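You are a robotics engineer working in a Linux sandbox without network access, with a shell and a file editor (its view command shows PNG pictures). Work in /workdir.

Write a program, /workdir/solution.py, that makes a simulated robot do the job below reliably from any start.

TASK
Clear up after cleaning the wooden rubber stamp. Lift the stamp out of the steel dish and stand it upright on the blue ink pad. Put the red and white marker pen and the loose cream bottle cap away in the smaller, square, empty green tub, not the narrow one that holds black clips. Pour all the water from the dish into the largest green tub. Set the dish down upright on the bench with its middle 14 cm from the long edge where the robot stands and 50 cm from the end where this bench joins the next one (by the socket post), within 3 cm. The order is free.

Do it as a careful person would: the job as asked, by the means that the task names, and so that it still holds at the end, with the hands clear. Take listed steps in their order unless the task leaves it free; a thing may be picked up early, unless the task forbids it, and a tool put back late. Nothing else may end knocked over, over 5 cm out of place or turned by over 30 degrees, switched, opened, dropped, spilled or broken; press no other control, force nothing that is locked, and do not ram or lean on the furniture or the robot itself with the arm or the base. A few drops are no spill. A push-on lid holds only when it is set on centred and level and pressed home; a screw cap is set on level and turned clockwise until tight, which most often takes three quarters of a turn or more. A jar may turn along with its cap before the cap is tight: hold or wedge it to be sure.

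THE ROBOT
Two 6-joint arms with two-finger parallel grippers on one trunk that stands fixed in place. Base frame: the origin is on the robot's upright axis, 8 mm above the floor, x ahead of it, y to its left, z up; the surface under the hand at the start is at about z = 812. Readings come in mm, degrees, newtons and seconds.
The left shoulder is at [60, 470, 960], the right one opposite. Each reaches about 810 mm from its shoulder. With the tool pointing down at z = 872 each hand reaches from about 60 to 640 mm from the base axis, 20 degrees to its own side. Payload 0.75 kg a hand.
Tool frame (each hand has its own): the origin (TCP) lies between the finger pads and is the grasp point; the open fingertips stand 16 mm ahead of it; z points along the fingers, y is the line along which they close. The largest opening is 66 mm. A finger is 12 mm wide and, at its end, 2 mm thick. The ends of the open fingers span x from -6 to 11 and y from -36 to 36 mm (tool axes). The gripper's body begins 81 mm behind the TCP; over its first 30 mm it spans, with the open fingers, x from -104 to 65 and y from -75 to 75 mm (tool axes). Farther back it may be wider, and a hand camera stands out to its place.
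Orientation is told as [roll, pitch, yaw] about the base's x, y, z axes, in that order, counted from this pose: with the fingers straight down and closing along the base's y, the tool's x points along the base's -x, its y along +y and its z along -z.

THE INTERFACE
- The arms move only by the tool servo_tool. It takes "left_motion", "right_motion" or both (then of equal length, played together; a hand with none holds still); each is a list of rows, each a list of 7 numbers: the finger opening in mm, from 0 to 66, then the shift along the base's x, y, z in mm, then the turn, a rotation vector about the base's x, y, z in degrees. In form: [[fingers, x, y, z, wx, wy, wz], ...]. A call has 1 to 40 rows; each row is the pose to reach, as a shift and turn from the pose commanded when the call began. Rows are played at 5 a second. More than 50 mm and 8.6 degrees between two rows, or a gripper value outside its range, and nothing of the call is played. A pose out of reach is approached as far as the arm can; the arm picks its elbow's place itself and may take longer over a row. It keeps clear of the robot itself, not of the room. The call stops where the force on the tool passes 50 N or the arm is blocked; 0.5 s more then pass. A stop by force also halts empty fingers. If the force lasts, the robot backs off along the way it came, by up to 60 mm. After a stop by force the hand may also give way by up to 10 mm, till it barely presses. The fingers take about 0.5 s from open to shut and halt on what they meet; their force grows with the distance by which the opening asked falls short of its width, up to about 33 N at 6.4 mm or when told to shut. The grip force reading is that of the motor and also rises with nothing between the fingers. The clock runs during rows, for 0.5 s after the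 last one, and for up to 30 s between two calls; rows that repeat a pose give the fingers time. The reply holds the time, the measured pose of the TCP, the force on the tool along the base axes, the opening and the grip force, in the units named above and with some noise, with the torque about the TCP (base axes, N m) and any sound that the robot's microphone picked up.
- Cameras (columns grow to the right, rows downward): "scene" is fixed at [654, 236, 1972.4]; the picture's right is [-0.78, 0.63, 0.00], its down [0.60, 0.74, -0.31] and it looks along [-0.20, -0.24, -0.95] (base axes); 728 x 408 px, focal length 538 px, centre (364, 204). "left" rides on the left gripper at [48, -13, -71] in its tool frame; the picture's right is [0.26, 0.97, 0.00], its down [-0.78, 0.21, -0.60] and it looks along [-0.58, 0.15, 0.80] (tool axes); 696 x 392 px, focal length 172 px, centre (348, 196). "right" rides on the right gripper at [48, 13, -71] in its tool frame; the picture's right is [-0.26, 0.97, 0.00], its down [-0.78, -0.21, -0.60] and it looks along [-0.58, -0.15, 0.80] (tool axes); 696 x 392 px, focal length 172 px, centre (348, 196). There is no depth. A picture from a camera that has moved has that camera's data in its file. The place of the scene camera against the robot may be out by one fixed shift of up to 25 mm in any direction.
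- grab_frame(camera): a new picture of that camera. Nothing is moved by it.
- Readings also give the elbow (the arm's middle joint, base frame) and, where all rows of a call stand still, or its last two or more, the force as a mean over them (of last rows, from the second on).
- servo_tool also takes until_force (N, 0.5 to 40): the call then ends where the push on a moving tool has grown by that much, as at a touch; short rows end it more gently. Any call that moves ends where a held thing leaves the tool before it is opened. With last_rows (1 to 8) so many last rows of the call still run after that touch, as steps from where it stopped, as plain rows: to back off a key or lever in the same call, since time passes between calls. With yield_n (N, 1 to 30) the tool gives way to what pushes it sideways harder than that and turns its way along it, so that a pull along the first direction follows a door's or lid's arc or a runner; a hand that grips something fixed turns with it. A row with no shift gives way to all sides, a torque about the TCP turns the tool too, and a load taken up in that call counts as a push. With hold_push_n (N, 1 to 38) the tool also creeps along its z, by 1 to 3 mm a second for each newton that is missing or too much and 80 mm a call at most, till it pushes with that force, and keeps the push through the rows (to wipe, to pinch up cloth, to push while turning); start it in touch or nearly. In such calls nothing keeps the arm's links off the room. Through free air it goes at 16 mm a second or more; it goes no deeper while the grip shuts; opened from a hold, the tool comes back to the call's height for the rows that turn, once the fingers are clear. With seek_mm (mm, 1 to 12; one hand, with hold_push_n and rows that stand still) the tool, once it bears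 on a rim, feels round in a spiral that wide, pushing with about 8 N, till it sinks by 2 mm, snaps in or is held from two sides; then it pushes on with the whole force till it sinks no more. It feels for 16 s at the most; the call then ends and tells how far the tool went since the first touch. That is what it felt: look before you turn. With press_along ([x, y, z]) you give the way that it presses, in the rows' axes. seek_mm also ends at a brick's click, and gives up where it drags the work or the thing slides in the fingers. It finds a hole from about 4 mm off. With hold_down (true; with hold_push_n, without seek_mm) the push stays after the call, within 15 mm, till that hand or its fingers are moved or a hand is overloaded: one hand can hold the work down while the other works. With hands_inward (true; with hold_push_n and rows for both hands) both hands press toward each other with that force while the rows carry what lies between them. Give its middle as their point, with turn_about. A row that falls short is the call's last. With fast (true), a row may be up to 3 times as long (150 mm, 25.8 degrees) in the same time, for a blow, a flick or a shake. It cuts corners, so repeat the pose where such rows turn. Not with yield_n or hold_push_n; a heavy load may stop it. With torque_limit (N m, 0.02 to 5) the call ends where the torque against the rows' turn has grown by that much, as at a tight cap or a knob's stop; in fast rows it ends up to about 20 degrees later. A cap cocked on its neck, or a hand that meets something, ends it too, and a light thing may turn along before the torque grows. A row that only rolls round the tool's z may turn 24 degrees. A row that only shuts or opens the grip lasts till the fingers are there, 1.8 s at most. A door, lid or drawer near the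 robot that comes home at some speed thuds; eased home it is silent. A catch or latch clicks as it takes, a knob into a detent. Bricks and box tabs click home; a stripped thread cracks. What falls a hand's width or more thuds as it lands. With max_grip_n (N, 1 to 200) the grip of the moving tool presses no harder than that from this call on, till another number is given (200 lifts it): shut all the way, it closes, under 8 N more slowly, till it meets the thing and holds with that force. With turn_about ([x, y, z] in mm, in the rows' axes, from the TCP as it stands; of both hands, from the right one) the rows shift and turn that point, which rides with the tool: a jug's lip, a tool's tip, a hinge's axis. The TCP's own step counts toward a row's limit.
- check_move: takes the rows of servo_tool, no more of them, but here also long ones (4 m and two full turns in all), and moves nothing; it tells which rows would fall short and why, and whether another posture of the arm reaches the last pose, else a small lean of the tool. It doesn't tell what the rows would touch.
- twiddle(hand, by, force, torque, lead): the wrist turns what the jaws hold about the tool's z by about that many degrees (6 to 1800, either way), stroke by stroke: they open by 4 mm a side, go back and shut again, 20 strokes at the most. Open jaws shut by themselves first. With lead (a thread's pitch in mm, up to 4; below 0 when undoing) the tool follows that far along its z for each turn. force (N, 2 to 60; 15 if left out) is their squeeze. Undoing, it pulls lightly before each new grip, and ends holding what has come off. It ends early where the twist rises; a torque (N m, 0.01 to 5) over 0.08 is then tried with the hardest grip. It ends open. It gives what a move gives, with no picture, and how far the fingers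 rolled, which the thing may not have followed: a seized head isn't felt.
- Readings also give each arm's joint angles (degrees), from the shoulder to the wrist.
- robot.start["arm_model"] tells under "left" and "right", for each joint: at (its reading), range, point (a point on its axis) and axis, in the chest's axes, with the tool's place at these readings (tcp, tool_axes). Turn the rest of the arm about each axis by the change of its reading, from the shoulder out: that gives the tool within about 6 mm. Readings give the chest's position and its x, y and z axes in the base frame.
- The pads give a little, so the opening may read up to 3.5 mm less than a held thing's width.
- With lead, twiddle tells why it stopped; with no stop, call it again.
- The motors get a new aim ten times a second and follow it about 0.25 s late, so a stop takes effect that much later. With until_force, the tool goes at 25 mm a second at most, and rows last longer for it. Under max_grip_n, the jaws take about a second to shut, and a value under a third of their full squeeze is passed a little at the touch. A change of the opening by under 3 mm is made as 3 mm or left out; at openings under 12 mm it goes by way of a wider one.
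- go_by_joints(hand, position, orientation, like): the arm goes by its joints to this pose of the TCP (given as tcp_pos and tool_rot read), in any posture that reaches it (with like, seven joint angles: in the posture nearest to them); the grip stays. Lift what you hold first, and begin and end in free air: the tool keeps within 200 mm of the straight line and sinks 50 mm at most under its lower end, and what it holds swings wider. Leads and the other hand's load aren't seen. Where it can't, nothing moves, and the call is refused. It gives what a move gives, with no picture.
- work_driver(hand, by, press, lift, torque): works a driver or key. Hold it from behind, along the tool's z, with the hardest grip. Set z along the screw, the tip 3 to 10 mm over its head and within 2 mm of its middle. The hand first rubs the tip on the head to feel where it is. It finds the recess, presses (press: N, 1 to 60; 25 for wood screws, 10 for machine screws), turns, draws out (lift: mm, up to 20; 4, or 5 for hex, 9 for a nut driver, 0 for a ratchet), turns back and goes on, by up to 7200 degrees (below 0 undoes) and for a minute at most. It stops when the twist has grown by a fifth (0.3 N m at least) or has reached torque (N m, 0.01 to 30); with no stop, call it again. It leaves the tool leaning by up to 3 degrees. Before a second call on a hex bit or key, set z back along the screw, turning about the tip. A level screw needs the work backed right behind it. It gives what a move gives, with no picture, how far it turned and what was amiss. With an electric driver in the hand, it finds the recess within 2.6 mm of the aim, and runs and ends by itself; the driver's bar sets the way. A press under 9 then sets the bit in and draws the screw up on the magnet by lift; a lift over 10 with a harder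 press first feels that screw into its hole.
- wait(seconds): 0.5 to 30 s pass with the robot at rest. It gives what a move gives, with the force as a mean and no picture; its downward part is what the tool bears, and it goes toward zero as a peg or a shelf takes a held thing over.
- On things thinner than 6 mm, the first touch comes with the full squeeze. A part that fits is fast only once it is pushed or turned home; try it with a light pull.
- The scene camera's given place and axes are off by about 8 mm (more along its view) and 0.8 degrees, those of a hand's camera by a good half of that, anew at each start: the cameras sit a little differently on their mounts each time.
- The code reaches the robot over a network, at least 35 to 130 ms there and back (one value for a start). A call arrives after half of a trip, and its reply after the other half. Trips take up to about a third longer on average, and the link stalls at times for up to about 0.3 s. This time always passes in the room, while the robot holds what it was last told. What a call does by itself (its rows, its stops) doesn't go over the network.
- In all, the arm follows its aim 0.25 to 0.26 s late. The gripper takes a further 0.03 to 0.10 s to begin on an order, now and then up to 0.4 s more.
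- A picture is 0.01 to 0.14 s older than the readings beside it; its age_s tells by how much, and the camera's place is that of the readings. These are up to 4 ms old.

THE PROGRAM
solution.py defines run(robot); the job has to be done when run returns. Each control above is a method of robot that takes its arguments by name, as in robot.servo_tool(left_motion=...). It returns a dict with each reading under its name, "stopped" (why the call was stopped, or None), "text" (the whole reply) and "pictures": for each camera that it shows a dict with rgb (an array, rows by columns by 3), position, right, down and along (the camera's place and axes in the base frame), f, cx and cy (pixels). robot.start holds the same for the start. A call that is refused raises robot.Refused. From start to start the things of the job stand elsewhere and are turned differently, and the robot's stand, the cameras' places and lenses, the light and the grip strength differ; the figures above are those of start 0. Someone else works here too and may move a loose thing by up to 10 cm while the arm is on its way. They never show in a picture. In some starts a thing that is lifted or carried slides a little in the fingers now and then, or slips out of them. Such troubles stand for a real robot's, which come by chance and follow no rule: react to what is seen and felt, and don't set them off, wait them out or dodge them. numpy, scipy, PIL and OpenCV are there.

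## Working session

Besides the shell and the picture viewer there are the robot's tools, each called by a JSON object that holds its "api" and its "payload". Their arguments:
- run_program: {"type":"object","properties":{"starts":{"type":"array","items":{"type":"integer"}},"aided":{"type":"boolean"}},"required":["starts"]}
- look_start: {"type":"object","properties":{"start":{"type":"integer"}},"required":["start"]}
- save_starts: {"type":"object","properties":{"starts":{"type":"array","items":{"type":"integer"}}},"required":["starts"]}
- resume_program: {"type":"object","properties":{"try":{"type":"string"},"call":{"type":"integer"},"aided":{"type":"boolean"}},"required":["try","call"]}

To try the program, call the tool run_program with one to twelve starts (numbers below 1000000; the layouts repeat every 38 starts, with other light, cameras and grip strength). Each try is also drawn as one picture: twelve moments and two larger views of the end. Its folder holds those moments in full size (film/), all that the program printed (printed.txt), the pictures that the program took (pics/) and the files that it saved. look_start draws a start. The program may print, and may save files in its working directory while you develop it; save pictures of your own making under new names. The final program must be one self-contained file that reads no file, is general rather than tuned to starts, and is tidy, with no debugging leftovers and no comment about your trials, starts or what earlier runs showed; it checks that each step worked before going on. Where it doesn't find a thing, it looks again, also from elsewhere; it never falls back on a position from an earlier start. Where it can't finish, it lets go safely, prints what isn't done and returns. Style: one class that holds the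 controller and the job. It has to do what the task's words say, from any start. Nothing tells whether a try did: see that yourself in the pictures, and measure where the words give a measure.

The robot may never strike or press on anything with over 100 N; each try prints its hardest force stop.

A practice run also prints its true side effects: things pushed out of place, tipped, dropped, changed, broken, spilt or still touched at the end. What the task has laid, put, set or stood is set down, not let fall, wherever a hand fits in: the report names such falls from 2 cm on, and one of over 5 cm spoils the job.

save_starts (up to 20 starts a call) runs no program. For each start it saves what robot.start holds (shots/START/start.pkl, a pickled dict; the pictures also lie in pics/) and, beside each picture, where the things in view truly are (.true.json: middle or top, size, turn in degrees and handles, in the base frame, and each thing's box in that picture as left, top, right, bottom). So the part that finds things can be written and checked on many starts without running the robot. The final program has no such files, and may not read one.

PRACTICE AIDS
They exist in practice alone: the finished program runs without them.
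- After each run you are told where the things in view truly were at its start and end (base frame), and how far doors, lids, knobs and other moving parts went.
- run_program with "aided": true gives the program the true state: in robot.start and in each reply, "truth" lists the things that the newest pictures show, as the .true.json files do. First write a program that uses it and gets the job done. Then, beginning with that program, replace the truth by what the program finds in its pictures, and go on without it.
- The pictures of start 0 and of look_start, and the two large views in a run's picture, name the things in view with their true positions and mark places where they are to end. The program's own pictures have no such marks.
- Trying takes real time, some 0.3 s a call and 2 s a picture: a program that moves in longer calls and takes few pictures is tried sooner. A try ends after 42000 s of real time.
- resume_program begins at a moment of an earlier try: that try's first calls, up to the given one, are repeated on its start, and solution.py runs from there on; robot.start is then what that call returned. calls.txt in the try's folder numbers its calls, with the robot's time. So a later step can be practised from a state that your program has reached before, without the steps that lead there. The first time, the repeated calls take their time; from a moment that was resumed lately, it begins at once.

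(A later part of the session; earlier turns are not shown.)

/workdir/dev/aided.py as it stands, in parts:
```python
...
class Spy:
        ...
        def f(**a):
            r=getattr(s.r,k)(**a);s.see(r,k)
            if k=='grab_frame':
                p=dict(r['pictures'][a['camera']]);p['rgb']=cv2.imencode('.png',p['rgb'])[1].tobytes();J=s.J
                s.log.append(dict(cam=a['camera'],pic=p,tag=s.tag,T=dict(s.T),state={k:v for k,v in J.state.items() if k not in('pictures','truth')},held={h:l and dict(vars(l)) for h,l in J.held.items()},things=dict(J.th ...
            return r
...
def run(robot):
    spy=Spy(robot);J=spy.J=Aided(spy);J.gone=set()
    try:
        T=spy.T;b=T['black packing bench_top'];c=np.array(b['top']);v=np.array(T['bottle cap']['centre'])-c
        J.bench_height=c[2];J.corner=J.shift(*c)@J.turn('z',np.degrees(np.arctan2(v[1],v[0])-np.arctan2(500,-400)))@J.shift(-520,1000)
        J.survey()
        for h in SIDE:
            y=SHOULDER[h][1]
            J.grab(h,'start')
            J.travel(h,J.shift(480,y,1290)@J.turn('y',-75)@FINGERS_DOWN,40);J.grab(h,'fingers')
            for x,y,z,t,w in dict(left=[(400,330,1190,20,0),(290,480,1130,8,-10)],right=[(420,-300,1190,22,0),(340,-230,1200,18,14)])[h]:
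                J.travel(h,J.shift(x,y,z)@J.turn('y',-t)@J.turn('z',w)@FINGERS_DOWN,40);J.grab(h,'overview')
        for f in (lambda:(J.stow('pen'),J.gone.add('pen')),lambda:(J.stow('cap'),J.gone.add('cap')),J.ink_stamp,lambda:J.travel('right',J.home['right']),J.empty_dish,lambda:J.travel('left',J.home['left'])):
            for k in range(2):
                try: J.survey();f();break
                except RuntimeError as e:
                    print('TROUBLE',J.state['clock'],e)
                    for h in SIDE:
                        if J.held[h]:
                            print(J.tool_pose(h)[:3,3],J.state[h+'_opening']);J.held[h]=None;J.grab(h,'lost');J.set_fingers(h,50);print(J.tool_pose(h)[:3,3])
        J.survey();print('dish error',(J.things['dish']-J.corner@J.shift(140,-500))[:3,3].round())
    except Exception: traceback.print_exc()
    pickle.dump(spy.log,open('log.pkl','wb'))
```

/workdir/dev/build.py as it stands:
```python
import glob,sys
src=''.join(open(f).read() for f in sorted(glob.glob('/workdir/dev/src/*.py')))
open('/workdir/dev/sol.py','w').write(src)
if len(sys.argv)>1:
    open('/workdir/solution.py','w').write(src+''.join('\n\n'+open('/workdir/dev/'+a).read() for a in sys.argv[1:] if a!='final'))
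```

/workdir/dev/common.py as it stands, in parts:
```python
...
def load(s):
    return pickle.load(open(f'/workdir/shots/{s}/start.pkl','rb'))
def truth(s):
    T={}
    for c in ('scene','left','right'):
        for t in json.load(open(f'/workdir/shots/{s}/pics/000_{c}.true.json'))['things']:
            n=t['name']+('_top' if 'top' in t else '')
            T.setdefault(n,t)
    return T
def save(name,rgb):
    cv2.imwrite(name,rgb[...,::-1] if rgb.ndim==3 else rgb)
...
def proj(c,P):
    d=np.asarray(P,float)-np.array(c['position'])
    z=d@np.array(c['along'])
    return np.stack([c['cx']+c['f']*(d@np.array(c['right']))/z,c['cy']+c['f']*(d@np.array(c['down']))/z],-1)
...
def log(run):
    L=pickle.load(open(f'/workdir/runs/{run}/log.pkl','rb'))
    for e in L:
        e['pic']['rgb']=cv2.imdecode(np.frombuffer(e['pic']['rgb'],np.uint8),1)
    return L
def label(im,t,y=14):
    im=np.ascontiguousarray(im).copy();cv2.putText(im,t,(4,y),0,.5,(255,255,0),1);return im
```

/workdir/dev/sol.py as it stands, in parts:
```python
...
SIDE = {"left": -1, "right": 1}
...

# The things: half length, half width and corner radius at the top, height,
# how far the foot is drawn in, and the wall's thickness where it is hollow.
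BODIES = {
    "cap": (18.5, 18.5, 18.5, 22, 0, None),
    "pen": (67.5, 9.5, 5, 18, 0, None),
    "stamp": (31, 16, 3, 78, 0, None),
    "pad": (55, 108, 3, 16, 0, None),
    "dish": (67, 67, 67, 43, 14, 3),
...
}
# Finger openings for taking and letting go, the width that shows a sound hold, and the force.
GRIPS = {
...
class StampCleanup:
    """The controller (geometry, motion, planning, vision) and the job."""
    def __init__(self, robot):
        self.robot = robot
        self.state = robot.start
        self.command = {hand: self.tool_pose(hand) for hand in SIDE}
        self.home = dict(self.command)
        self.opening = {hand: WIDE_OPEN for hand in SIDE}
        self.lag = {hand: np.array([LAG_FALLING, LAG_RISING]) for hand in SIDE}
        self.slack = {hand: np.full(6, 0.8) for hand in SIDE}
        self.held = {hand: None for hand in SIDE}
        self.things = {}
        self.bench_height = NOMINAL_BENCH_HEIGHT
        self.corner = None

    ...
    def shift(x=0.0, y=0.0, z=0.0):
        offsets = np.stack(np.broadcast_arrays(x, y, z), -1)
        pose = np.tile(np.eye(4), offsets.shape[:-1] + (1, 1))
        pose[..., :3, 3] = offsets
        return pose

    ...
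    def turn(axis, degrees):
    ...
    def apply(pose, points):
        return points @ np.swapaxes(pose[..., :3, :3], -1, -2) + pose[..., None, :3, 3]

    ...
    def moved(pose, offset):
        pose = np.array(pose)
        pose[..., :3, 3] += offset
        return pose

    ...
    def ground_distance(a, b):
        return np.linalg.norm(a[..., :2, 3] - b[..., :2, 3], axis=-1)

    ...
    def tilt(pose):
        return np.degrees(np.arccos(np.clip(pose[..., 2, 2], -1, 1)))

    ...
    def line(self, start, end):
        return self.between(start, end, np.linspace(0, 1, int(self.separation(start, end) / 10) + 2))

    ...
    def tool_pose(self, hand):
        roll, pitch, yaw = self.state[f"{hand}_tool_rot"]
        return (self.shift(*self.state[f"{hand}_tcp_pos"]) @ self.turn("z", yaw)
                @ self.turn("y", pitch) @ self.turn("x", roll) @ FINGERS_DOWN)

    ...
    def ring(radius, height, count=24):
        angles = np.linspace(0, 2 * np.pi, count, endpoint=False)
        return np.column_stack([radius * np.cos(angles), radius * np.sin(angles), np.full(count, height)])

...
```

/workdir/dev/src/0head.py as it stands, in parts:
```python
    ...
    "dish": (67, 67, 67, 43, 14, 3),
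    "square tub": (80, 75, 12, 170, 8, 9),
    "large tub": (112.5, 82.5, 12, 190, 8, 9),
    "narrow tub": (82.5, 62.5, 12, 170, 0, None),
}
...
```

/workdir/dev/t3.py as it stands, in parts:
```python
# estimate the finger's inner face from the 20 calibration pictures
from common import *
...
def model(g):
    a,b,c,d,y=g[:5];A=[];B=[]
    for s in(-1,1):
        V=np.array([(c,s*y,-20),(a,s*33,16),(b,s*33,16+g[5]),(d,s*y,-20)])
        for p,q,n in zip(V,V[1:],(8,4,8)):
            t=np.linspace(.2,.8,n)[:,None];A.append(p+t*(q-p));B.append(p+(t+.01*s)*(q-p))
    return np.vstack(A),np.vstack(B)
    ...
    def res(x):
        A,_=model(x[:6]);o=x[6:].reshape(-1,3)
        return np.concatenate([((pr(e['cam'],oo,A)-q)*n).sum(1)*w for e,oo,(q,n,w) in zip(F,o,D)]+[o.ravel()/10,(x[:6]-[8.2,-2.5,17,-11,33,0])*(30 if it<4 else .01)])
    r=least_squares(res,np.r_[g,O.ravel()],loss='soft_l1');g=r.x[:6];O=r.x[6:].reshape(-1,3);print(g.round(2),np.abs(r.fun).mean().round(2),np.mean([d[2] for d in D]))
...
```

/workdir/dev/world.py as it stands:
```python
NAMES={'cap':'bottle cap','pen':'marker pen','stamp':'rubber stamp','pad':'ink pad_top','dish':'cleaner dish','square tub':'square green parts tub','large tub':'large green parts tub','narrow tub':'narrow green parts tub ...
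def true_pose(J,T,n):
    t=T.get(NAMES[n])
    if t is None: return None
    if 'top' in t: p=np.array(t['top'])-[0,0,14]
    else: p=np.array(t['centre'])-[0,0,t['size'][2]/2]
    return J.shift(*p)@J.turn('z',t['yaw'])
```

```bash
cd /workdir/dev && sed -i 's/(b,s\*33,16+g\[5\]),(d,s\*y,-20)/(b,s*33,16),(d,s*(33+g[5]),-20)/; s/8.2,-2.5,17,-11,33,0\.\?\]/8.2,-2.5,19,-11,45,0.]/g; s/30 if it<4/30 if it<1/' t3.py && python3 t3.py | tail -n +15
```

```text
[  8.18  -2.4   14.21 -15.06  52.49   3.31] 0.27 0.94875
[  8.19  -2.42  14.17 -15.09  52.61   3.33] 0.27 0.9475
[[ -1.9   1.8   0.4  -0.9  -0.5  -5. ]
 [  0.4   3.1  -2.4  -1.1  -2.   -0.8]
 [ -5.4  -0.2   5.6  -0.4   4.2 -10.1]
 [  6.4   6.1  -5.7  -1.7   1.4   2.5]
 [  6.9   3.7  -2.   -1.7  -3.6   9.4]
 [  0.7   1.4   7.8   3.    3.6  -3.9]
 [  7.3   1.4  -7.   -3.8   2.6   1.2]
 [  5.2  -1.5   2.6  -0.7   5.8   2.9]
 [ -3.2   3.2  -1.7  -5.5  -2.6   6.5]
 [ -1.6  -0.1   6.3   0.7  -1.8   6. ]]
[0.12816617 1.30638027 0.63087973] [3.71782256 2.71200212 5.25082426]
[[ 0.1 -0.   0.1 -0.  -0.1 -0.1 -0.1 -0.2  0.2  0.1 -0.  -0.2 -0.  -0.  -0.1 -0.2 -0.1 -0.   0.   0.  -0.2 -0.2  0.   0.   0.1  0.2  0.2  0.1  0.1 -0.  -0.1 -0.1  0.1  0.  -0.1 -0.1 -0.   0.   0.1
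   0.2]
 [-0.2 -0.1 -0.1 -0.1 -0.   0.  -0.  -0.   0.  -0.  -0.   0.   0.1  0.   0.  -0.  -0.  -0.  -0.1 -0.1  0.3  0.2  0.1  0.1 -0.1 -0.1 -0.  -0.1  0.1 -0.  -0.1 -0.1  0.1  0.   0.1  0.  -0.1 -0.1  0.
   0.1]]
[0.7  0.23 0.2  0.27 0.23 0.2  0.17 0.56 0.31 0.17 0.15 0.17 0.16 0.12 0.36 0.25 0.19 0.31 0.22 0.28]
```

```bash
cd /workdir/dev && python3 - <<'E'
p='src/0head.py';s=open(p).read()
s=s.replace('''# Finger openings for taking''','''# What the cameras see of each thing: its colour and its convex parts, each a
# stack of level sections (half length, half width, corner radius, height).
LOOKS = {
    "cap": ("pale", [[(18.3, 18.3, 18.3, 0), (18.3, 18.3, 18.3, 21.5)]]),
    "pen": ("red or white", [[(67.5, 3.5, 1, 0.7), (67.5, 8.4, 1, 5.5), (67.5, 8.4, 1, 12.5), (67.5, 3.5, 1, 17.3)]]),
    "stamp": ("wood", [[(31, 16, 2, 4), (31, 16, 2, 20)],
                       [(r, r, r, z) for r, z in [(7.5, 38), (13, 55), (14.3, 62), (13, 69), (9, 75), (3, 78)]]]),
    "pad": ("blue", [[(48, 29, 1, 14)]]),
    "dish": ("pale", [[(66.5, 66.5, 66.5, 42.5)]]),
    "square tub": ("green", [[(80, 75, 12, 170)]]),
    "large tub": ("green", [[(112.5, 82.5, 12, 190)]]),
    "narrow tub": ("green", [[(82.5, 62.5, 12, 170)]]),
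}
# How far a seen pose may differ from the expected one: in x, y, z and about x, y, z.
SPREADS = {
    "scene": (30, 30, 0.2, 0.2, 0.2, 20),
    "hand": (20, 20, 8, 3, 3, 20),
    "loose": (10, 10, 10, 12, 12, 12),
    "mount": (10, 10, 10, 0.1, 0.1, 0.1),
}
# Finger openings for taking''')
s=s.replace('''
# The things: half length''','''# The outline of an open finger's end as the hand's camera sees it (tool frame).
FINGERTIP = np.array([(14.2, 52.6, -20), (8.2, 33, 16), (-2.4, 33, 16), (-15.1, 36.3, -20)])

# The things: half length''')
s=s.replace('''        self.things = {}
''','''        self.camera_error = {camera: np.eye(4) for camera in ("scene", *SIDE)}
        self.things = {}
''')
open(p,'w').write(s)
E
cat > src/4vision.py <<'E'

    # -------------------------------------------------------------- vision

    def picture(self, camera):
        """A new picture as colour maps, scaled so that a clear edge is a step of 1 or more."""
        data = self.robot.grab_frame(camera=camera)["pictures"][camera]
        pose = np.eye(4)
        pose[:3] = np.column_stack([data[key] for key in ("right", "down", "along", "position")])
        lens = np.array([[data["f"], 0, data["cx"] - 0.5], [0, data["f"], data["cy"] - 0.5], [0, 0, 1]])
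        rgb = np.asarray(data["rgb"], np.float32) + 1
        cast = np.median((rgb / rgb.mean(2, keepdims=True))[::4, ::4], axis=(0, 1))
        red, green, blue = cv2.split(rgb / cast)
        colours = {
            "pale": np.minimum(np.minimum(red, green), blue) / 30,
            "red or white": red / 45,
            "wood": np.minimum(red - green, green - blue) / 12,
            "blue": (blue - np.maximum(red, green)) / 25,
            "green": (green - np.maximum(red, blue)) / 18,
        }
        return SimpleNamespace(camera=camera, pose=pose @ self.camera_error[camera], lens=lens,
                               colours=colours, grey=rgb.mean(2))

    @staticmethod
    def project(view, points):
        rays = (points - view.pose[:3, 3]) @ view.pose[:3, :3] @ view.lens.T
        return rays[..., :2] / np.maximum(rays[..., 2:], 1)

    def sample(self, view, image, points):
        """An image's values at a table of points in space; not a number outside the picture."""
        return cv2.remap(image, self.project(view, points).astype(np.float32), None, cv2.INTER_LINEAR,
                         borderValue=np.nan)

    @staticmethod
    def pixel_size(view, pose):
        return max((pose[:3, 3] - view.pose[:3, 3]) @ view.pose[:3, 2], 60) / view.lens[0, 0]

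    def parts(self, name):
        arcs = self.ring(1, 0, 64)[1::2]
        return [np.vstack([radius * arcs + np.sign(arcs) * [length - radius, width - radius, 0] + [0, 0, height]
                           for length, width, radius, height in sections]) for sections in LOOKS[name][1]]

    def outline(self, view, parts, pose, count):
        """Points spread along the silhouettes of convex parts, and their outward directions."""
        hulls = []
        for part in parts:
            corners = self.apply(pose, part)
            order = cv2.convexHull(self.project(view, corners).astype(np.float32), returnPoints=False)
            hulls.append(corners[order[:, 0]])
        starts = np.vstack(hulls)
        sides = np.vstack([np.roll(hull, -1, 0) for hull in hulls]) - starts
        along = np.r_[0, np.cumsum(np.linalg.norm(sides, axis=1))]
        places = np.interp((np.arange(count) + 0.5) / count * along[-1], along, np.arange(len(along)))
        index = np.minimum(places.astype(int), len(sides) - 1)
        points = starts[index] + (places - index)[:, None] * sides[index]
        outward = np.cross(sides[index], points - view.pose[:3, 3])
        return points, outward / (np.linalg.norm(outward, axis=1, keepdims=True) + 1e-9)

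    def fit(self, view, image, parts, pose, spread, reach=6.0):
        """Move a silhouette onto the image's edges. Gives the pose and the share of it on an edge."""
        pixel = self.pixel_size(view, pose)
        noise = 0.4 + 0.45 * pixel
        stiffness = 1 / np.square(SPREADS[spread] * np.repeat([1, np.pi / 180], 3))
        total = np.zeros(6)
        for shrink in (1, 0.7, 0.45, 0.25, 0.1, 0):
            points, outward = self.outline(view, parts, pose, 96)
            window = shrink * reach + 3 * noise
            offsets = np.arange(-window - 2 * pixel, window + 2 * pixel, pixel / 4)
            profiles = self.sample(view, image, points[:, None] + offsets[:, None] * outward[:, None])
            drop = -12 * np.nan_to_num(ndimage.gaussian_filter1d(profiles, 2.5, order=1))
            peaks = (drop == ndimage.maximum_filter1d(drop, 5)) & (drop > 0.45) & (np.abs(offsets) < window)
            misses = offsets[(peaks * (3 + np.minimum(drop, 1.5) - np.abs(offsets) / window)).argmax(1)]
            middle = points.mean(0)
            slopes = np.hstack([outward, np.cross(points - middle, outward)])
            step = np.zeros(6)
            for scale in (window, window / 2, window / 3, window / 3):
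                weights = peaks.any(1) / (1 + ((misses - slopes @ step) / scale) ** 2) ** 2 / (1.5 * noise) ** 2
                step = np.linalg.solve(slopes.T * weights @ slopes + np.diag(stiffness),
                                       slopes.T * weights @ misses - stiffness * total)
            total += step
            pose = self.nudged(pose, step[:3], np.degrees(step[3:]), middle)
        return pose, np.mean(peaks.any(1) & (np.abs(misses - slopes @ step) < 2 * noise))

    def nudged(self, pose, offset, rotation, pivot):
        change = self.shift(*(pivot + offset))
        change[:3, :3] = Rotation.from_rotvec(rotation, degrees=True).as_matrix()
        return change @ self.moved(pose, -pivot)

    def scan(self, view, name, guess, extent):
        """Try a thing's silhouette at every place and turn within extent (x, y) of a guess.

        Gives the best few poses, each with how well it stands out from its surroundings.
        """
        parts, pixel, pitch = self.parts(name), self.pixel_size(view, guess), 4
        brush = cv2.getStructuringElement(cv2.MORPH_ELLIPSE, (2 * round(2.5 / pixel) + 1,) * 2)
        image = cv2.dilate(view.colours[LOOKS[name][0]], brush)
        rows, columns = np.indices(image.shape)
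        climb = view.pose[2, :3] @ np.linalg.inv(view.lens)
        image[climb[0] * columns + climb[1] * rows + climb[2] > -0.05] = np.nan
        size = tuple(2 * int(reach / pitch) + 1 for reach in extent)
        first = -pitch * np.array([size[0] // 2, size[1] // 2, 0])

        def level_grid(point):
            grid = np.column_stack([(pitch, 0, 0), (0, pitch, 0), point + first - view.pose[:3, 3]])
            return cv2.warpPerspective(image, view.lens @ view.pose[:3, :3].T @ grid, size, borderValue=np.nan,
                                       flags=cv2.WARP_INVERSE_MAP | cv2.INTER_NEAREST)

        length, width, radius = BODIES[name][:3]
        upright = self.tilt(guess) < 20
        stride = 360 if upright and radius == length else np.degrees(8 / np.hypot(length, width))
        yaws = np.arange(0, 180 if upright else 360, stride)
        poses = self.shift(*guess[:3, 3]) @ self.turn("z", yaws) @ self.moved(guess, -guess[:3, 3])
        scores = np.zeros((len(poses), size[1], size[0]), np.float32)
        for pose, score in zip(poses, scores):
            for point, outward in zip(*self.outline(view, parts, pose, 32)):
                contrast = level_grid(point - 2 * outward) - level_grid(point + (5 + pixel) * outward)
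                score += cv2.patchNaNs(contrast, 0).clip(-0.5, 1) / 32
        best = scores.max(0)
        peaks = np.argwhere((best == ndimage.maximum_filter(best, 7)) & (best > 0.2))
        peaks = sorted(map(tuple, peaks), key=best.__getitem__, reverse=True)[:6]
        return [(self.moved(poses[scores[:, y, x].argmax()], first + [pitch * x, pitch * y, 0]), best[y, x])
                for y, x in peaks]
E
cat > vt.py <<'E'
from common import *
from sol import *
import time,os,sys
exec(open('/workdir/dev/world.py').read())
np.set_printoptions(linewidth=220,suppress=True)
class Fake:
    def __init__(s,start): s.start=start;s.pic=None
    def grab_frame(s,camera): return dict(pictures={camera:s.pic})
def mk(s=0):
    return StampCleanup(Fake(load(s)))
def view(J,cam,pic):
    J.robot.pic=pic;v=J.picture(cam);v.rgb=pic['rgb'];return v
def draw(J,v,im,n,P,col=(255,0,255),k=1,o=(0,0)):
    p,_=J.outline(v,J.parts(n),P,60)
    for u in J.project(v,p): cv2.circle(im,tuple(np.clip(((u+.5-o)*k-.5),-9999,9999).round().astype(int)),0 if k<2 else 1,col,-1)
def crop(J,v,n,P,W=230,t='',more=()):
    p=J.project(v,J.apply(P,np.vstack(J.parts(n))));c=(p.min(0)+p.max(0))/2;r=max((p.max(0)-p.min(0)).max()*.6,18);k=W/(2*r);o=c+.5-r
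    im=cv2.warpAffine(v.rgb,np.array([[k,0,(.5-o[0])*k-.5],[0,k,(.5-o[1])*k-.5]]),(W,W),flags=cv2.INTER_CUBIC)
    p,_=J.outline(v,J.parts(n),P,60)
    for u in J.project(v,p): cv2.circle(im,tuple(np.clip((u+.5-o)*k-.5,-9999,9999).round().astype(int)),1,(255,0,255),-1)
    return label(im,t)
def runs(first='008'): return [r for r in sorted(os.listdir('/workdir/runs')) if r>=first and os.path.exists(f'/workdir/runs/{r}/log.pkl')]
E
cat > t4.py <<'E'
from vt import *
R={n:[] for n in NAMES};bad=[]
for s in range(0,38):
    J=mk(s);T=truth(s);v=view(J,'scene',J.state['pictures']['scene'])
    for n in NAMES:
        t0=time.time();C=J.scan(v,n,J.shift(520,80,820),(320,640));t1=time.time()
        F=[(*J.fit(v,v.colours[LOOKS[n][0]],J.parts(n),p,'scene'),sc) for p,sc in C];t=true_pose(J,T,n)
        if t is None: continue
        good=[f for f in F if J.ground_distance(f[0],t)<48];wrong=[f for f in F if J.ground_distance(f[0],t)>=48]
        k=lambda f:f[1]*f[2]
        g=max(good,key=k,default=(t,0,0));w=max(wrong,key=k,default=(t,0,0))
        R[n].append([s,g[1],g[2],w[1],w[2],t1-t0,time.time()-t1])
        if k(g)<k(w)+.15 and n!='narrow tub': bad+=[crop(J,v,n,g[0],170,f'{s}{n[:5]} {g[1]:.2f} {g[2]:.2f}'),crop(J,v,n,w[0],170,f'X {w[1]:.2f} {w[2]:.2f}')]
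for n in R:
    A=np.array(R[n]);print(n,'min',A.min(0)[1:3].round(2),'med',np.median(A,0)[1:].round(2),'max',A.max(0)[3:5].round(2))
print(len(bad));save('../tmp/a.png',grid(bad[:48],8))
E
python3 build.py && time python3 t4.py
```

```text
cap min [0.82 0.94] med [1.   1.   0.65 0.72 0.02 0.02] max [0.79 0.85]
pen min [0.88 0.98] med [0.98 1.   0.67 0.68 0.34 0.02] max [0.91 0.92]
stamp min [0.7  0.79] med [0.8  0.96 0.63 0.76 0.18 0.02] max [0.73 0.91]
pad min [0.49 0.99] med [0.62 1.   0.55 0.63 0.59 0.02] max [0.69 0.79]
dish min [0.42 0.44] med [0.56 0.69 0.56 0.51 0.02 0.02] max [0.74 0.62]
square tub min [0.34 0.65] med [0.61 0.82 0.56 0.69 0.55 0.02] max [0.68 0.85]
large tub min [0. 0.] med [0.67 0.8  0.59 0.66 0.69 0.02] max [0.71 0.88]
narrow tub min [0. 0.] med [0.58 0.71 0.7  0.77 0.52 0.02] max [0.74 0.82]
144
real	1m58.336s
user	1m57.812s
sys	0m0.157s
```

View /workdir/tmp/a.png

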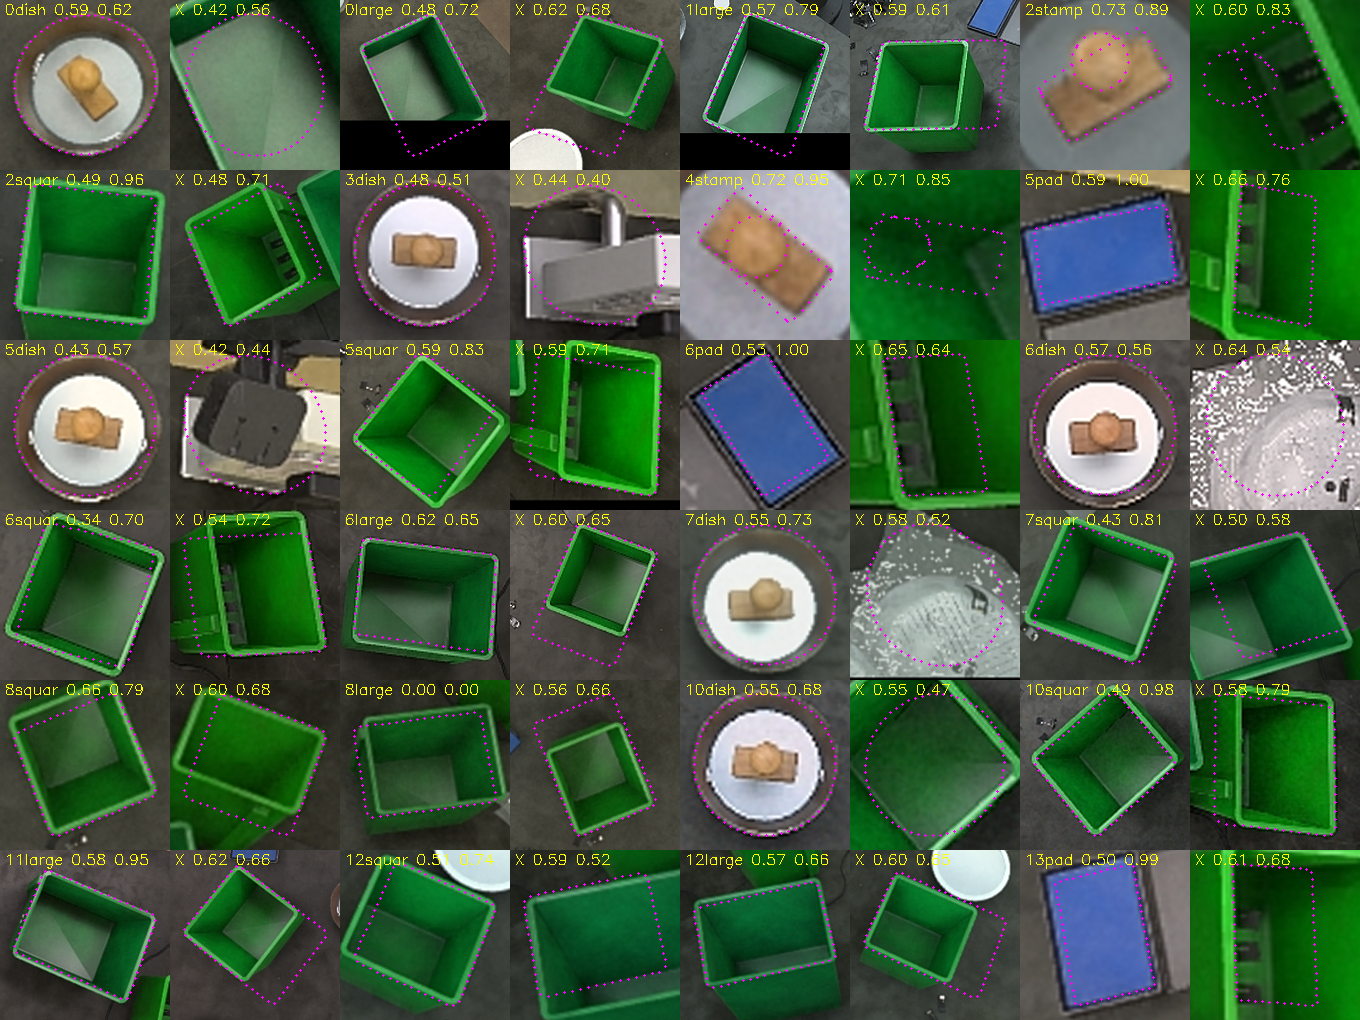

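```bash
cd /workdir/dev && python3 - <<'E'
p='src/4vision.py';s=open(p).read()
s=s.replace('''            "wood": np.minimum(red - green, green - blue) / 12,
            "blue": (blue - np.maximum(red, green)) / 25,
            "green": (green - np.maximum(red, blue)) / 18,
''','''            "wood": np.minimum(red - green, green - blue).clip(0) / 12,
            "blue": (blue - np.maximum(red, green)).clip(0) / 25,
            "green": np.minimum(green, 7 * (0.92 * green - np.maximum(red, blue))).clip(0) / 22,
''')
s=s.replace("np.mean(peaks.any(1) & (np.abs(misses - slopes @ step) < 2 * noise))","np.mean(peaks.any(1) * np.exp(-((misses - slopes @ step) / (2 * noise)) ** 2))")
s+='''
    def calibrate(self, hand):
        """Find where the camera sits on the hand, from the open fingertips against the bright room."""
        view, tool = self.picture(hand), self.tool_pose(hand)
        dark = -cv2.morphologyEx(view.grey, cv2.MORPH_CLOSE, np.ones((5, 5))).clip(70, 150) / 40
        fingers, support = self.fit(view, dark, [FINGERTIP, FINGERTIP * [1, -1, 1]], tool, "mount", 12)
        self.camera_error[hand] = np.linalg.inv(view.pose) @ tool @ np.linalg.inv(fingers) @ view.pose
        return support
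'''
open(p,'w').write(s)
p='src/0head.py';s=open(p).read()
s=s.replace('[[(48, 29, 1, 14)]]','[[(51, 32, 2, 14)]]').replace('[[(66.5, 66.5, 66.5, 42.5)]]','[[(66.5, 66.5, 66.5, 42.5)], [(48, 48, 48, 4)]]').replace('(31, 16, 2, 4), (31, 16, 2, 20)','(30, 14, 2, 4), (30, 14, 2, 20)')
open(p,'w').write(s)
E
cat >> vt.py <<'E'
def replay(r):
    """controller with calibrated hand cameras, and the log"""
    L=log(r);J=mk()
    for e in L:
        if e['tag']=='fingers': J.state=e['state'];J.robot.pic=e['pic'];J.camera_error[e['cam']]=np.eye(4);e['support']=J.calibrate(e['cam'])
    return J,L
E
cat > t5.py <<'E'
from vt import *
for r in runs():
    J,L=replay(r);o=[]
    for e in L:
        if e['tag']=='fingers':
            J.state=e['state'];v=view(J,e['cam'],e['pic']);o+=[round(e['support'],2),((v.pose[:3,3]-e['pic']['position'])@J.tool_pose(e['cam'])[:3,:3]).round(1)]
    print(r,*o)
E
python3 build.py; python3 t5.py
```

```text
008_start1 0.69 [-1.8  1.7  0.7] 0.68 [-0.4 -0.4 -5.2]
008_start2 0.67 [ 0.9  2.5 -2.1] 0.72 [-0.8 -2.5 -1. ]
008_start3 0.69 [-4.8 -1.1  5.9] 0.72 [ -0.4   4.1 -10.6]
008_start4 0.68 [ 6.7  5.6 -5.2] 0.67 [-2.   1.3  1.5]
009_start43 0.71 [ 7.4  3.1 -1.3] 0.61 [-1.4 -4.1  8.9]
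009_start44 0.72 [0.9 1.2 8.1] 0.69 [ 3.2  3.2 -4.4]
009_start45 0.7 [ 7.8  0.7 -6.4] 0.7 [-3.6  2.   0.7]
009_start46 0.7 [ 5.4 -2.   2.7] 0.67 [-0.4  5.4  2.6]
009_start47 0.7 [-2.8  2.9 -1.5] 0.72 [-5.1 -2.9  6.1]
009_start48 0.71 [-1.3 -0.5  6.4] 0.71 [ 1.1 -2.   5.7]
```

```bash
cd /workdir/dev && cat > t6.py <<'E'
from vt import *
import sol
D={n:[] for n in NAMES}
for s in range(0,38):
    J=mk(s);T=truth(s);v=view(J,'scene',J.state['pictures']['scene'])
    # register the camera on the true cap
    t=true_pose(J,T,'cap');p=J.fit(v,v.colours['pale'],J.parts('cap'),J.scan(v,'cap',t,(60,60))[0][0],'scene')[0];v.pose[:3,3]+=(t-p)[:3,3]
    for n in NAMES:
        t=true_pose(J,T,n)
        if t is not None:
            p,sup=J.fit(v,v.colours[LOOKS[n][0]],J.parts(n),t,'scene',10)
            if sup>.3: D[n].append((v,p))
def tune(n,make,x,data,spread):
    x=np.array(x,float)
    def sc(x):
        LOOKS[n]=(LOOKS[n][0],make(*x));P=J.parts(n);return np.mean([J.fit(v,v.colours[LOOKS[n][0]],P,p,spread,3)[1] for v,p in data])
    b=b0=sc(x)
    for st in(2,1,.5,.25):
        for i in range(len(x)):
            for d in(st,-st):
                for _ in range(4):
                    y=x.copy();y[i]+=d;c=sc(y)
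                    if c<=b: break
                    x,b=y,c
    sc(x);print(n,len(data),x,round(b0,3),round(b,3))
if __name__=='__main__':
    tune('cap',lambda r:[[(r,r,r,0),(r,r,r,21.5)]],[18.3],D['cap'],'scene')
    tune('pen',lambda l,r:[[(l,.41*r,1,9-r),(l,r,1,9-.41*r),(l,r,1,9+.41*r),(l,.41*r,1,9+r)]],[67.5,8.4],D['pen'],'scene')
    tune('stamp',lambda l,w,k:[[(l,w,2,4),(l,w,2,20)],[(r*k/14.3,)*3+(z,) for r, z in [(7.5, 38), (13, 55), (14.3, 62), (13, 69), (9, 75), (3, 78)]]],[30,14,14.3],D['stamp'],'scene')
    tune('pad',lambda l,w:[[(l,w,2,14)]],[51,32],D['pad'],'scene')
    tune('dish',lambda a,b,h:[[(a,a,a,42.5)],[(b,b,b,h)]],[66.5,48,4],D['dish'],'scene')
    for n in('square tub','large tub','narrow tub'): tune(n,lambda l,w,r:[[(l,w,r,BODIES[n][3])]],BODIES[n][:3],D[n],'scene')
E
python3 t6.py
```

```text
cap 38 [18.3] 0.9 0.9
pen 38 [67.75  8.4 ] 0.895 0.895
stamp 38 [28.75 13.   15.05] 0.722 0.791
pad 38 [50.5 31.5] 0.953 0.974
dish 38 [69.5  53.5   7.25] 0.411 0.863
square tub 38 [78.5  81.   12.25] 0.506 0.723
large tub 38 [113.5   88.5   12.75] 0.616 0.844
narrow tub 8 [85.   62.   11.75] 0.424 0.452
```

```bash
cd /workdir/dev && cat > t7.py <<'E'
from t6 import *
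# mean rectified picture of each thing in its own frame at its top height
ims=[]
for n,h,R in(('square tub',170,125),('large tub',190,125),('narrow tub',170,125),('dish',42.5,83.33),('pad',14,125),('stamp',20,41.67)):
    A=[]
    for s in range(38):
        J=mk(s);T=truth(s);t=true_pose(J,T,n)
        if t is None: continue
        v=D['cap'][s][0]
        if n in('dish','stamp','pad'): t=D[n][s][1]
        g=np.linspace(-R,R,500);X,Y=np.meshgrid(g,g);P=J.apply(t,np.stack([X,Y,X*0+h],-1))
        im=J.sample(v,v.rgb.astype(np.float32),P)
        if n.endswith('tub') and A:
            a,b=[np.nan_to_num(i[...,1]-i[...,0]).clip(0).astype(np.float32) for i in(np.nanmedian(A,0),im)]
            a,b=[i-cv2.GaussianBlur(i,(0,0),12) for i in(a,b)]
            d=np.array(cv2.minMaxLoc(cv2.matchTemplate(np.pad(b,25),a,cv2.TM_CCORR))[3])-25;im=J.sample(v,v.rgb.astype(np.float32),J.apply(t,np.stack([X+d[0]/2,Y+d[1]/2,X*0+h],-1)))
        im[np.isnan(im).any(2)]=np.nan;A.append(im)
    im=np.nan_to_num(np.nanmedian(A,0)).astype(np.uint8).copy()
    for k in range(-12,13):
        u=int(249.5+k*10*249.5/R);L=10 if k%5 else 22
        cv2.line(im,(u,250),(u,250+L),(255,0,255));cv2.line(im,(250,u),(250+L,u),(255,0,255))
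    ims.append(im)
save('../tmp/a.png',grid(ims,3))
E
python3 t7.py 2>/dev/null
```

```text
(no output)
```

View /workdir/tmp/a.png

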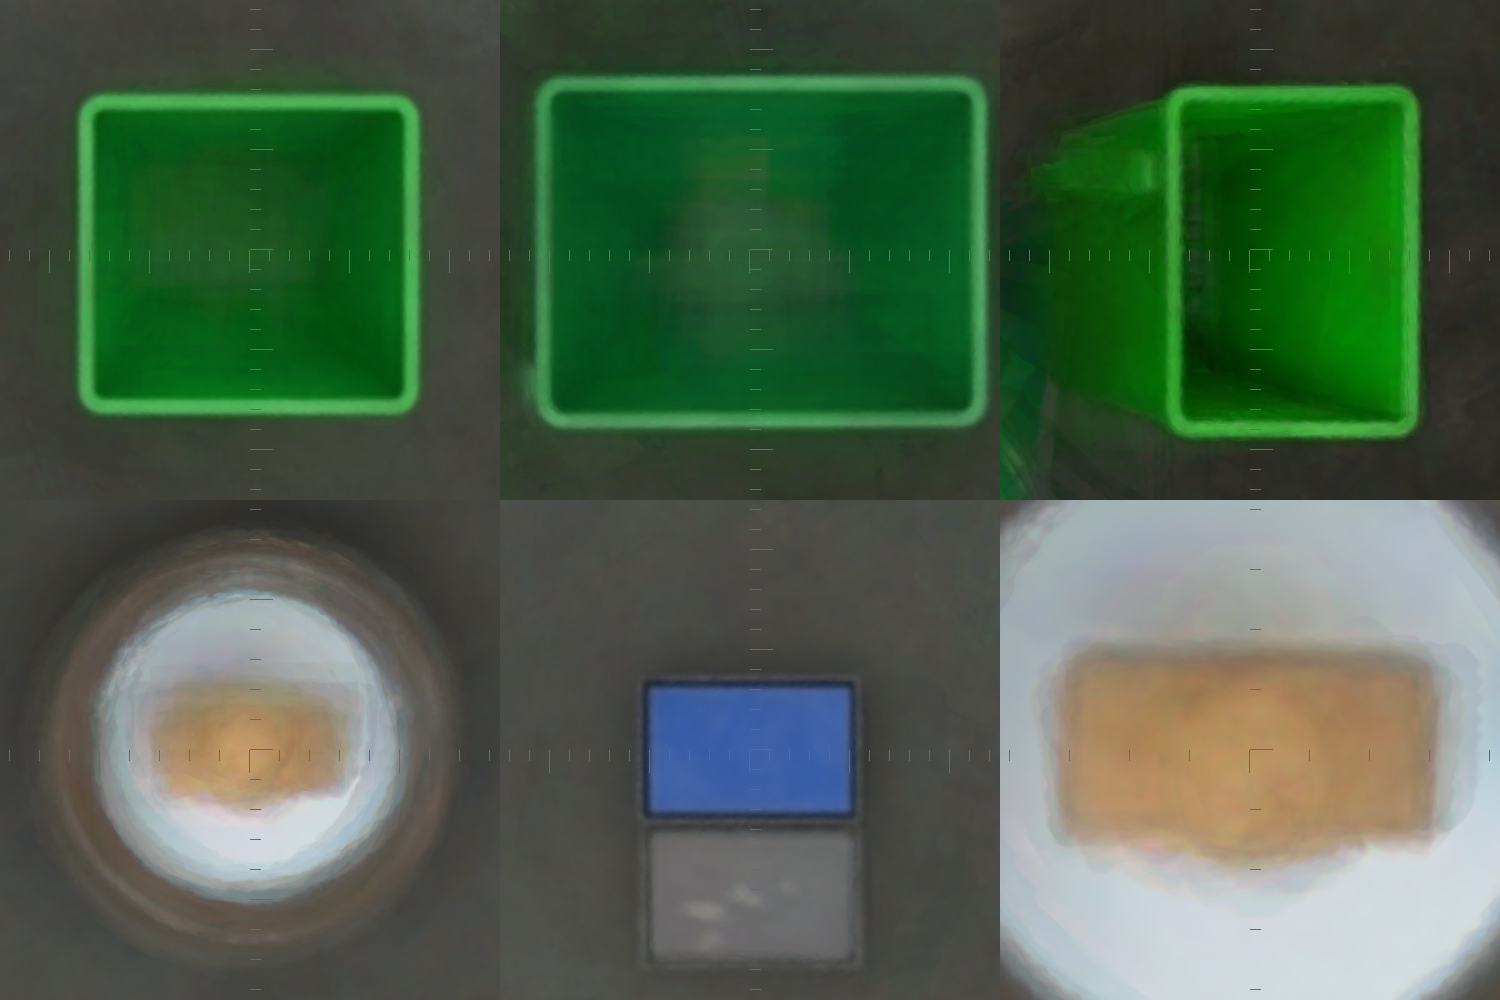

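```bash
cd /workdir/dev && python3 - <<'E'
p='src/0head.py';s=open(p).read()
s=s.replace('(80, 75, 12, 170, 8, 9)','(85, 80, 12, 170, 10, 10)').replace('(112.5, 82.5, 12, 190, 8, 9)','(113, 88, 12, 190, 0, 10)').replace('(82.5, 62.5, 12, 170, 0, None)','(88, 63, 12, 170, 0, None)')
s=s.replace('(80, 75, 12, 170)','(85, 80, 12, 170)').replace('(112.5, 82.5, 12, 190)','(113, 88, 12, 190)').replace('(82.5, 62.5, 12, 170)','(88, 63, 12, 170)')
s=s.replace('[[(51, 32, 2, 14)]]','[[(50.5, 31.5, 2, 14)]]').replace('[[(66.5, 66.5, 66.5, 42.5)], [(48, 48, 48, 4)]]','[[(67, 67, 67, 42.5)], [(52.5, 52.5, 52.5, 4)]]').replace('(30, 14, 2, 4), (30, 14, 2, 20)','(30.5, 15.5, 2, 4), (30.5, 15.5, 2, 20)')
open(p,'w').write(s)
p='world.py';s=open(p).read()
s=s.replace("    return J.shift(*p)@J.turn('z',t['yaw'])","    return J.shift(*p)@J.turn('z',t['yaw'])@{'large tub':J.shift(6),'narrow tub':J.shift(21)@J.turn('z',90)}.get(n,np.eye(4))")
open(p,'w').write(s)
E
python3 build.py; cat > t8.py <<'E'
from vt import *
ims={};D={}
for r in runs():
    J,L=replay(r)
    for i,e in enumerate(L):
        if not e['tag'].startswith('look'): continue
        n=e['tag'][5:];h=e['cam'];J.state=e['state'];v=view(J,h,e['pic']);t=true_pose(J,e['T'],n)
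        if n=='dish' and r<'009': continue
        g=J.moved(t,[8,-8,0]);g[2,3]=e['T']['black packing bench_top']['top'][2]+(n=='stamp')*8
        C=J.scan(v,n,g,(50,50));F=[(*J.fit(v,v.colours[LOOKS[n][0]],J.parts(n),p,'hand'),sc) for p,sc in C]
        F.sort(key=lambda f:-f[1]*f[2]);f=F[0] if F else (t,0,0)
        o=[x for x in F if J.ground_distance(x[0],f[0])>6]
        D.setdefault(n,[]).append([*(f[0]-t)[:3,3],J.tilt(f[0]),f[1],f[2],o[0][1] if o else 0,o[0][2] if o else 0])
        ims.setdefault(n,[]).append((f[1],crop(J,v,n,f[0],195,f'{r[9:]}/{i} {f[1]:.2f} {f[2]:.2f}')))
for n,A in D.items():
    A=np.array(A);print(n,len(A),'\n mean',A.mean(0).round(2),'\n min',A.min(0).round(2),'\n max',A.max(0).round(2))
out=[]
for n,l in ims.items():
    l.sort(key=lambda a:a[0]);out+=[a[1] for a in l[:5]+[l[len(l)//2],l[-1]]]
save('../tmp/a.png',grid(out,7))
E
python3 t8.py
```

```text
pen 21 
 mean [ 0.31  2.63 -0.59  1.79  0.89  0.96  0.3   0.36] 
 min [ -6.61 -11.77  -6.92   0.27   0.79   0.87   0.11   0.25] 
 max [ 5.37 21.88  6.33  4.98  0.96  1.    0.52  0.6 ]
square tub 38 
 mean [ 2.67 -3.12 -0.41  2.21  0.57  0.62  0.33  0.38] 
 min [-18.48 -19.53  -8.65   0.17   0.32   0.41   0.     0.  ] 
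 max [15.89 11.63  6.65  5.07  0.83  0.88  0.55  0.59]
cap 22 
 mean [-1.32  1.25  2.82  2.16  0.98  0.98  0.1   0.16] 
 min [-7.01 -8.26 -4.24  0.17  0.93  0.77  0.    0.  ] 
 max [ 4.21 11.66  8.07  4.13  0.99  1.    0.38  0.65]
stamp 30 
 mean [ 5.73  1.04 -2.37  3.82  0.53  0.67  0.21  0.33] 
 min [ -4.74 -15.08 -15.16   0.44   0.4    0.54   0.     0.  ] 
 max [17.51 15.2   4.83  8.11  0.6   0.81  0.35  0.49]
pad 10 
 mean [-0.93  0.15 -0.73  2.39  0.41  0.49  0.31  0.34] 
 min [-20.88 -10.2   -7.8    0.47   0.27   0.37   0.19   0.28] 
 max [11.83 10.55  4.19  6.92  0.62  0.62  0.38  0.42]
dish 18 
 mean [ 1.88 -0.75  0.89  2.93  0.69  0.74  0.19  0.28] 
 min [ -6.42 -12.07  -7.5    0.51   0.56   0.37   0.     0.  ] 
 max [10.34 15.79  7.62  6.29  0.9   0.98  0.3   0.48]
```

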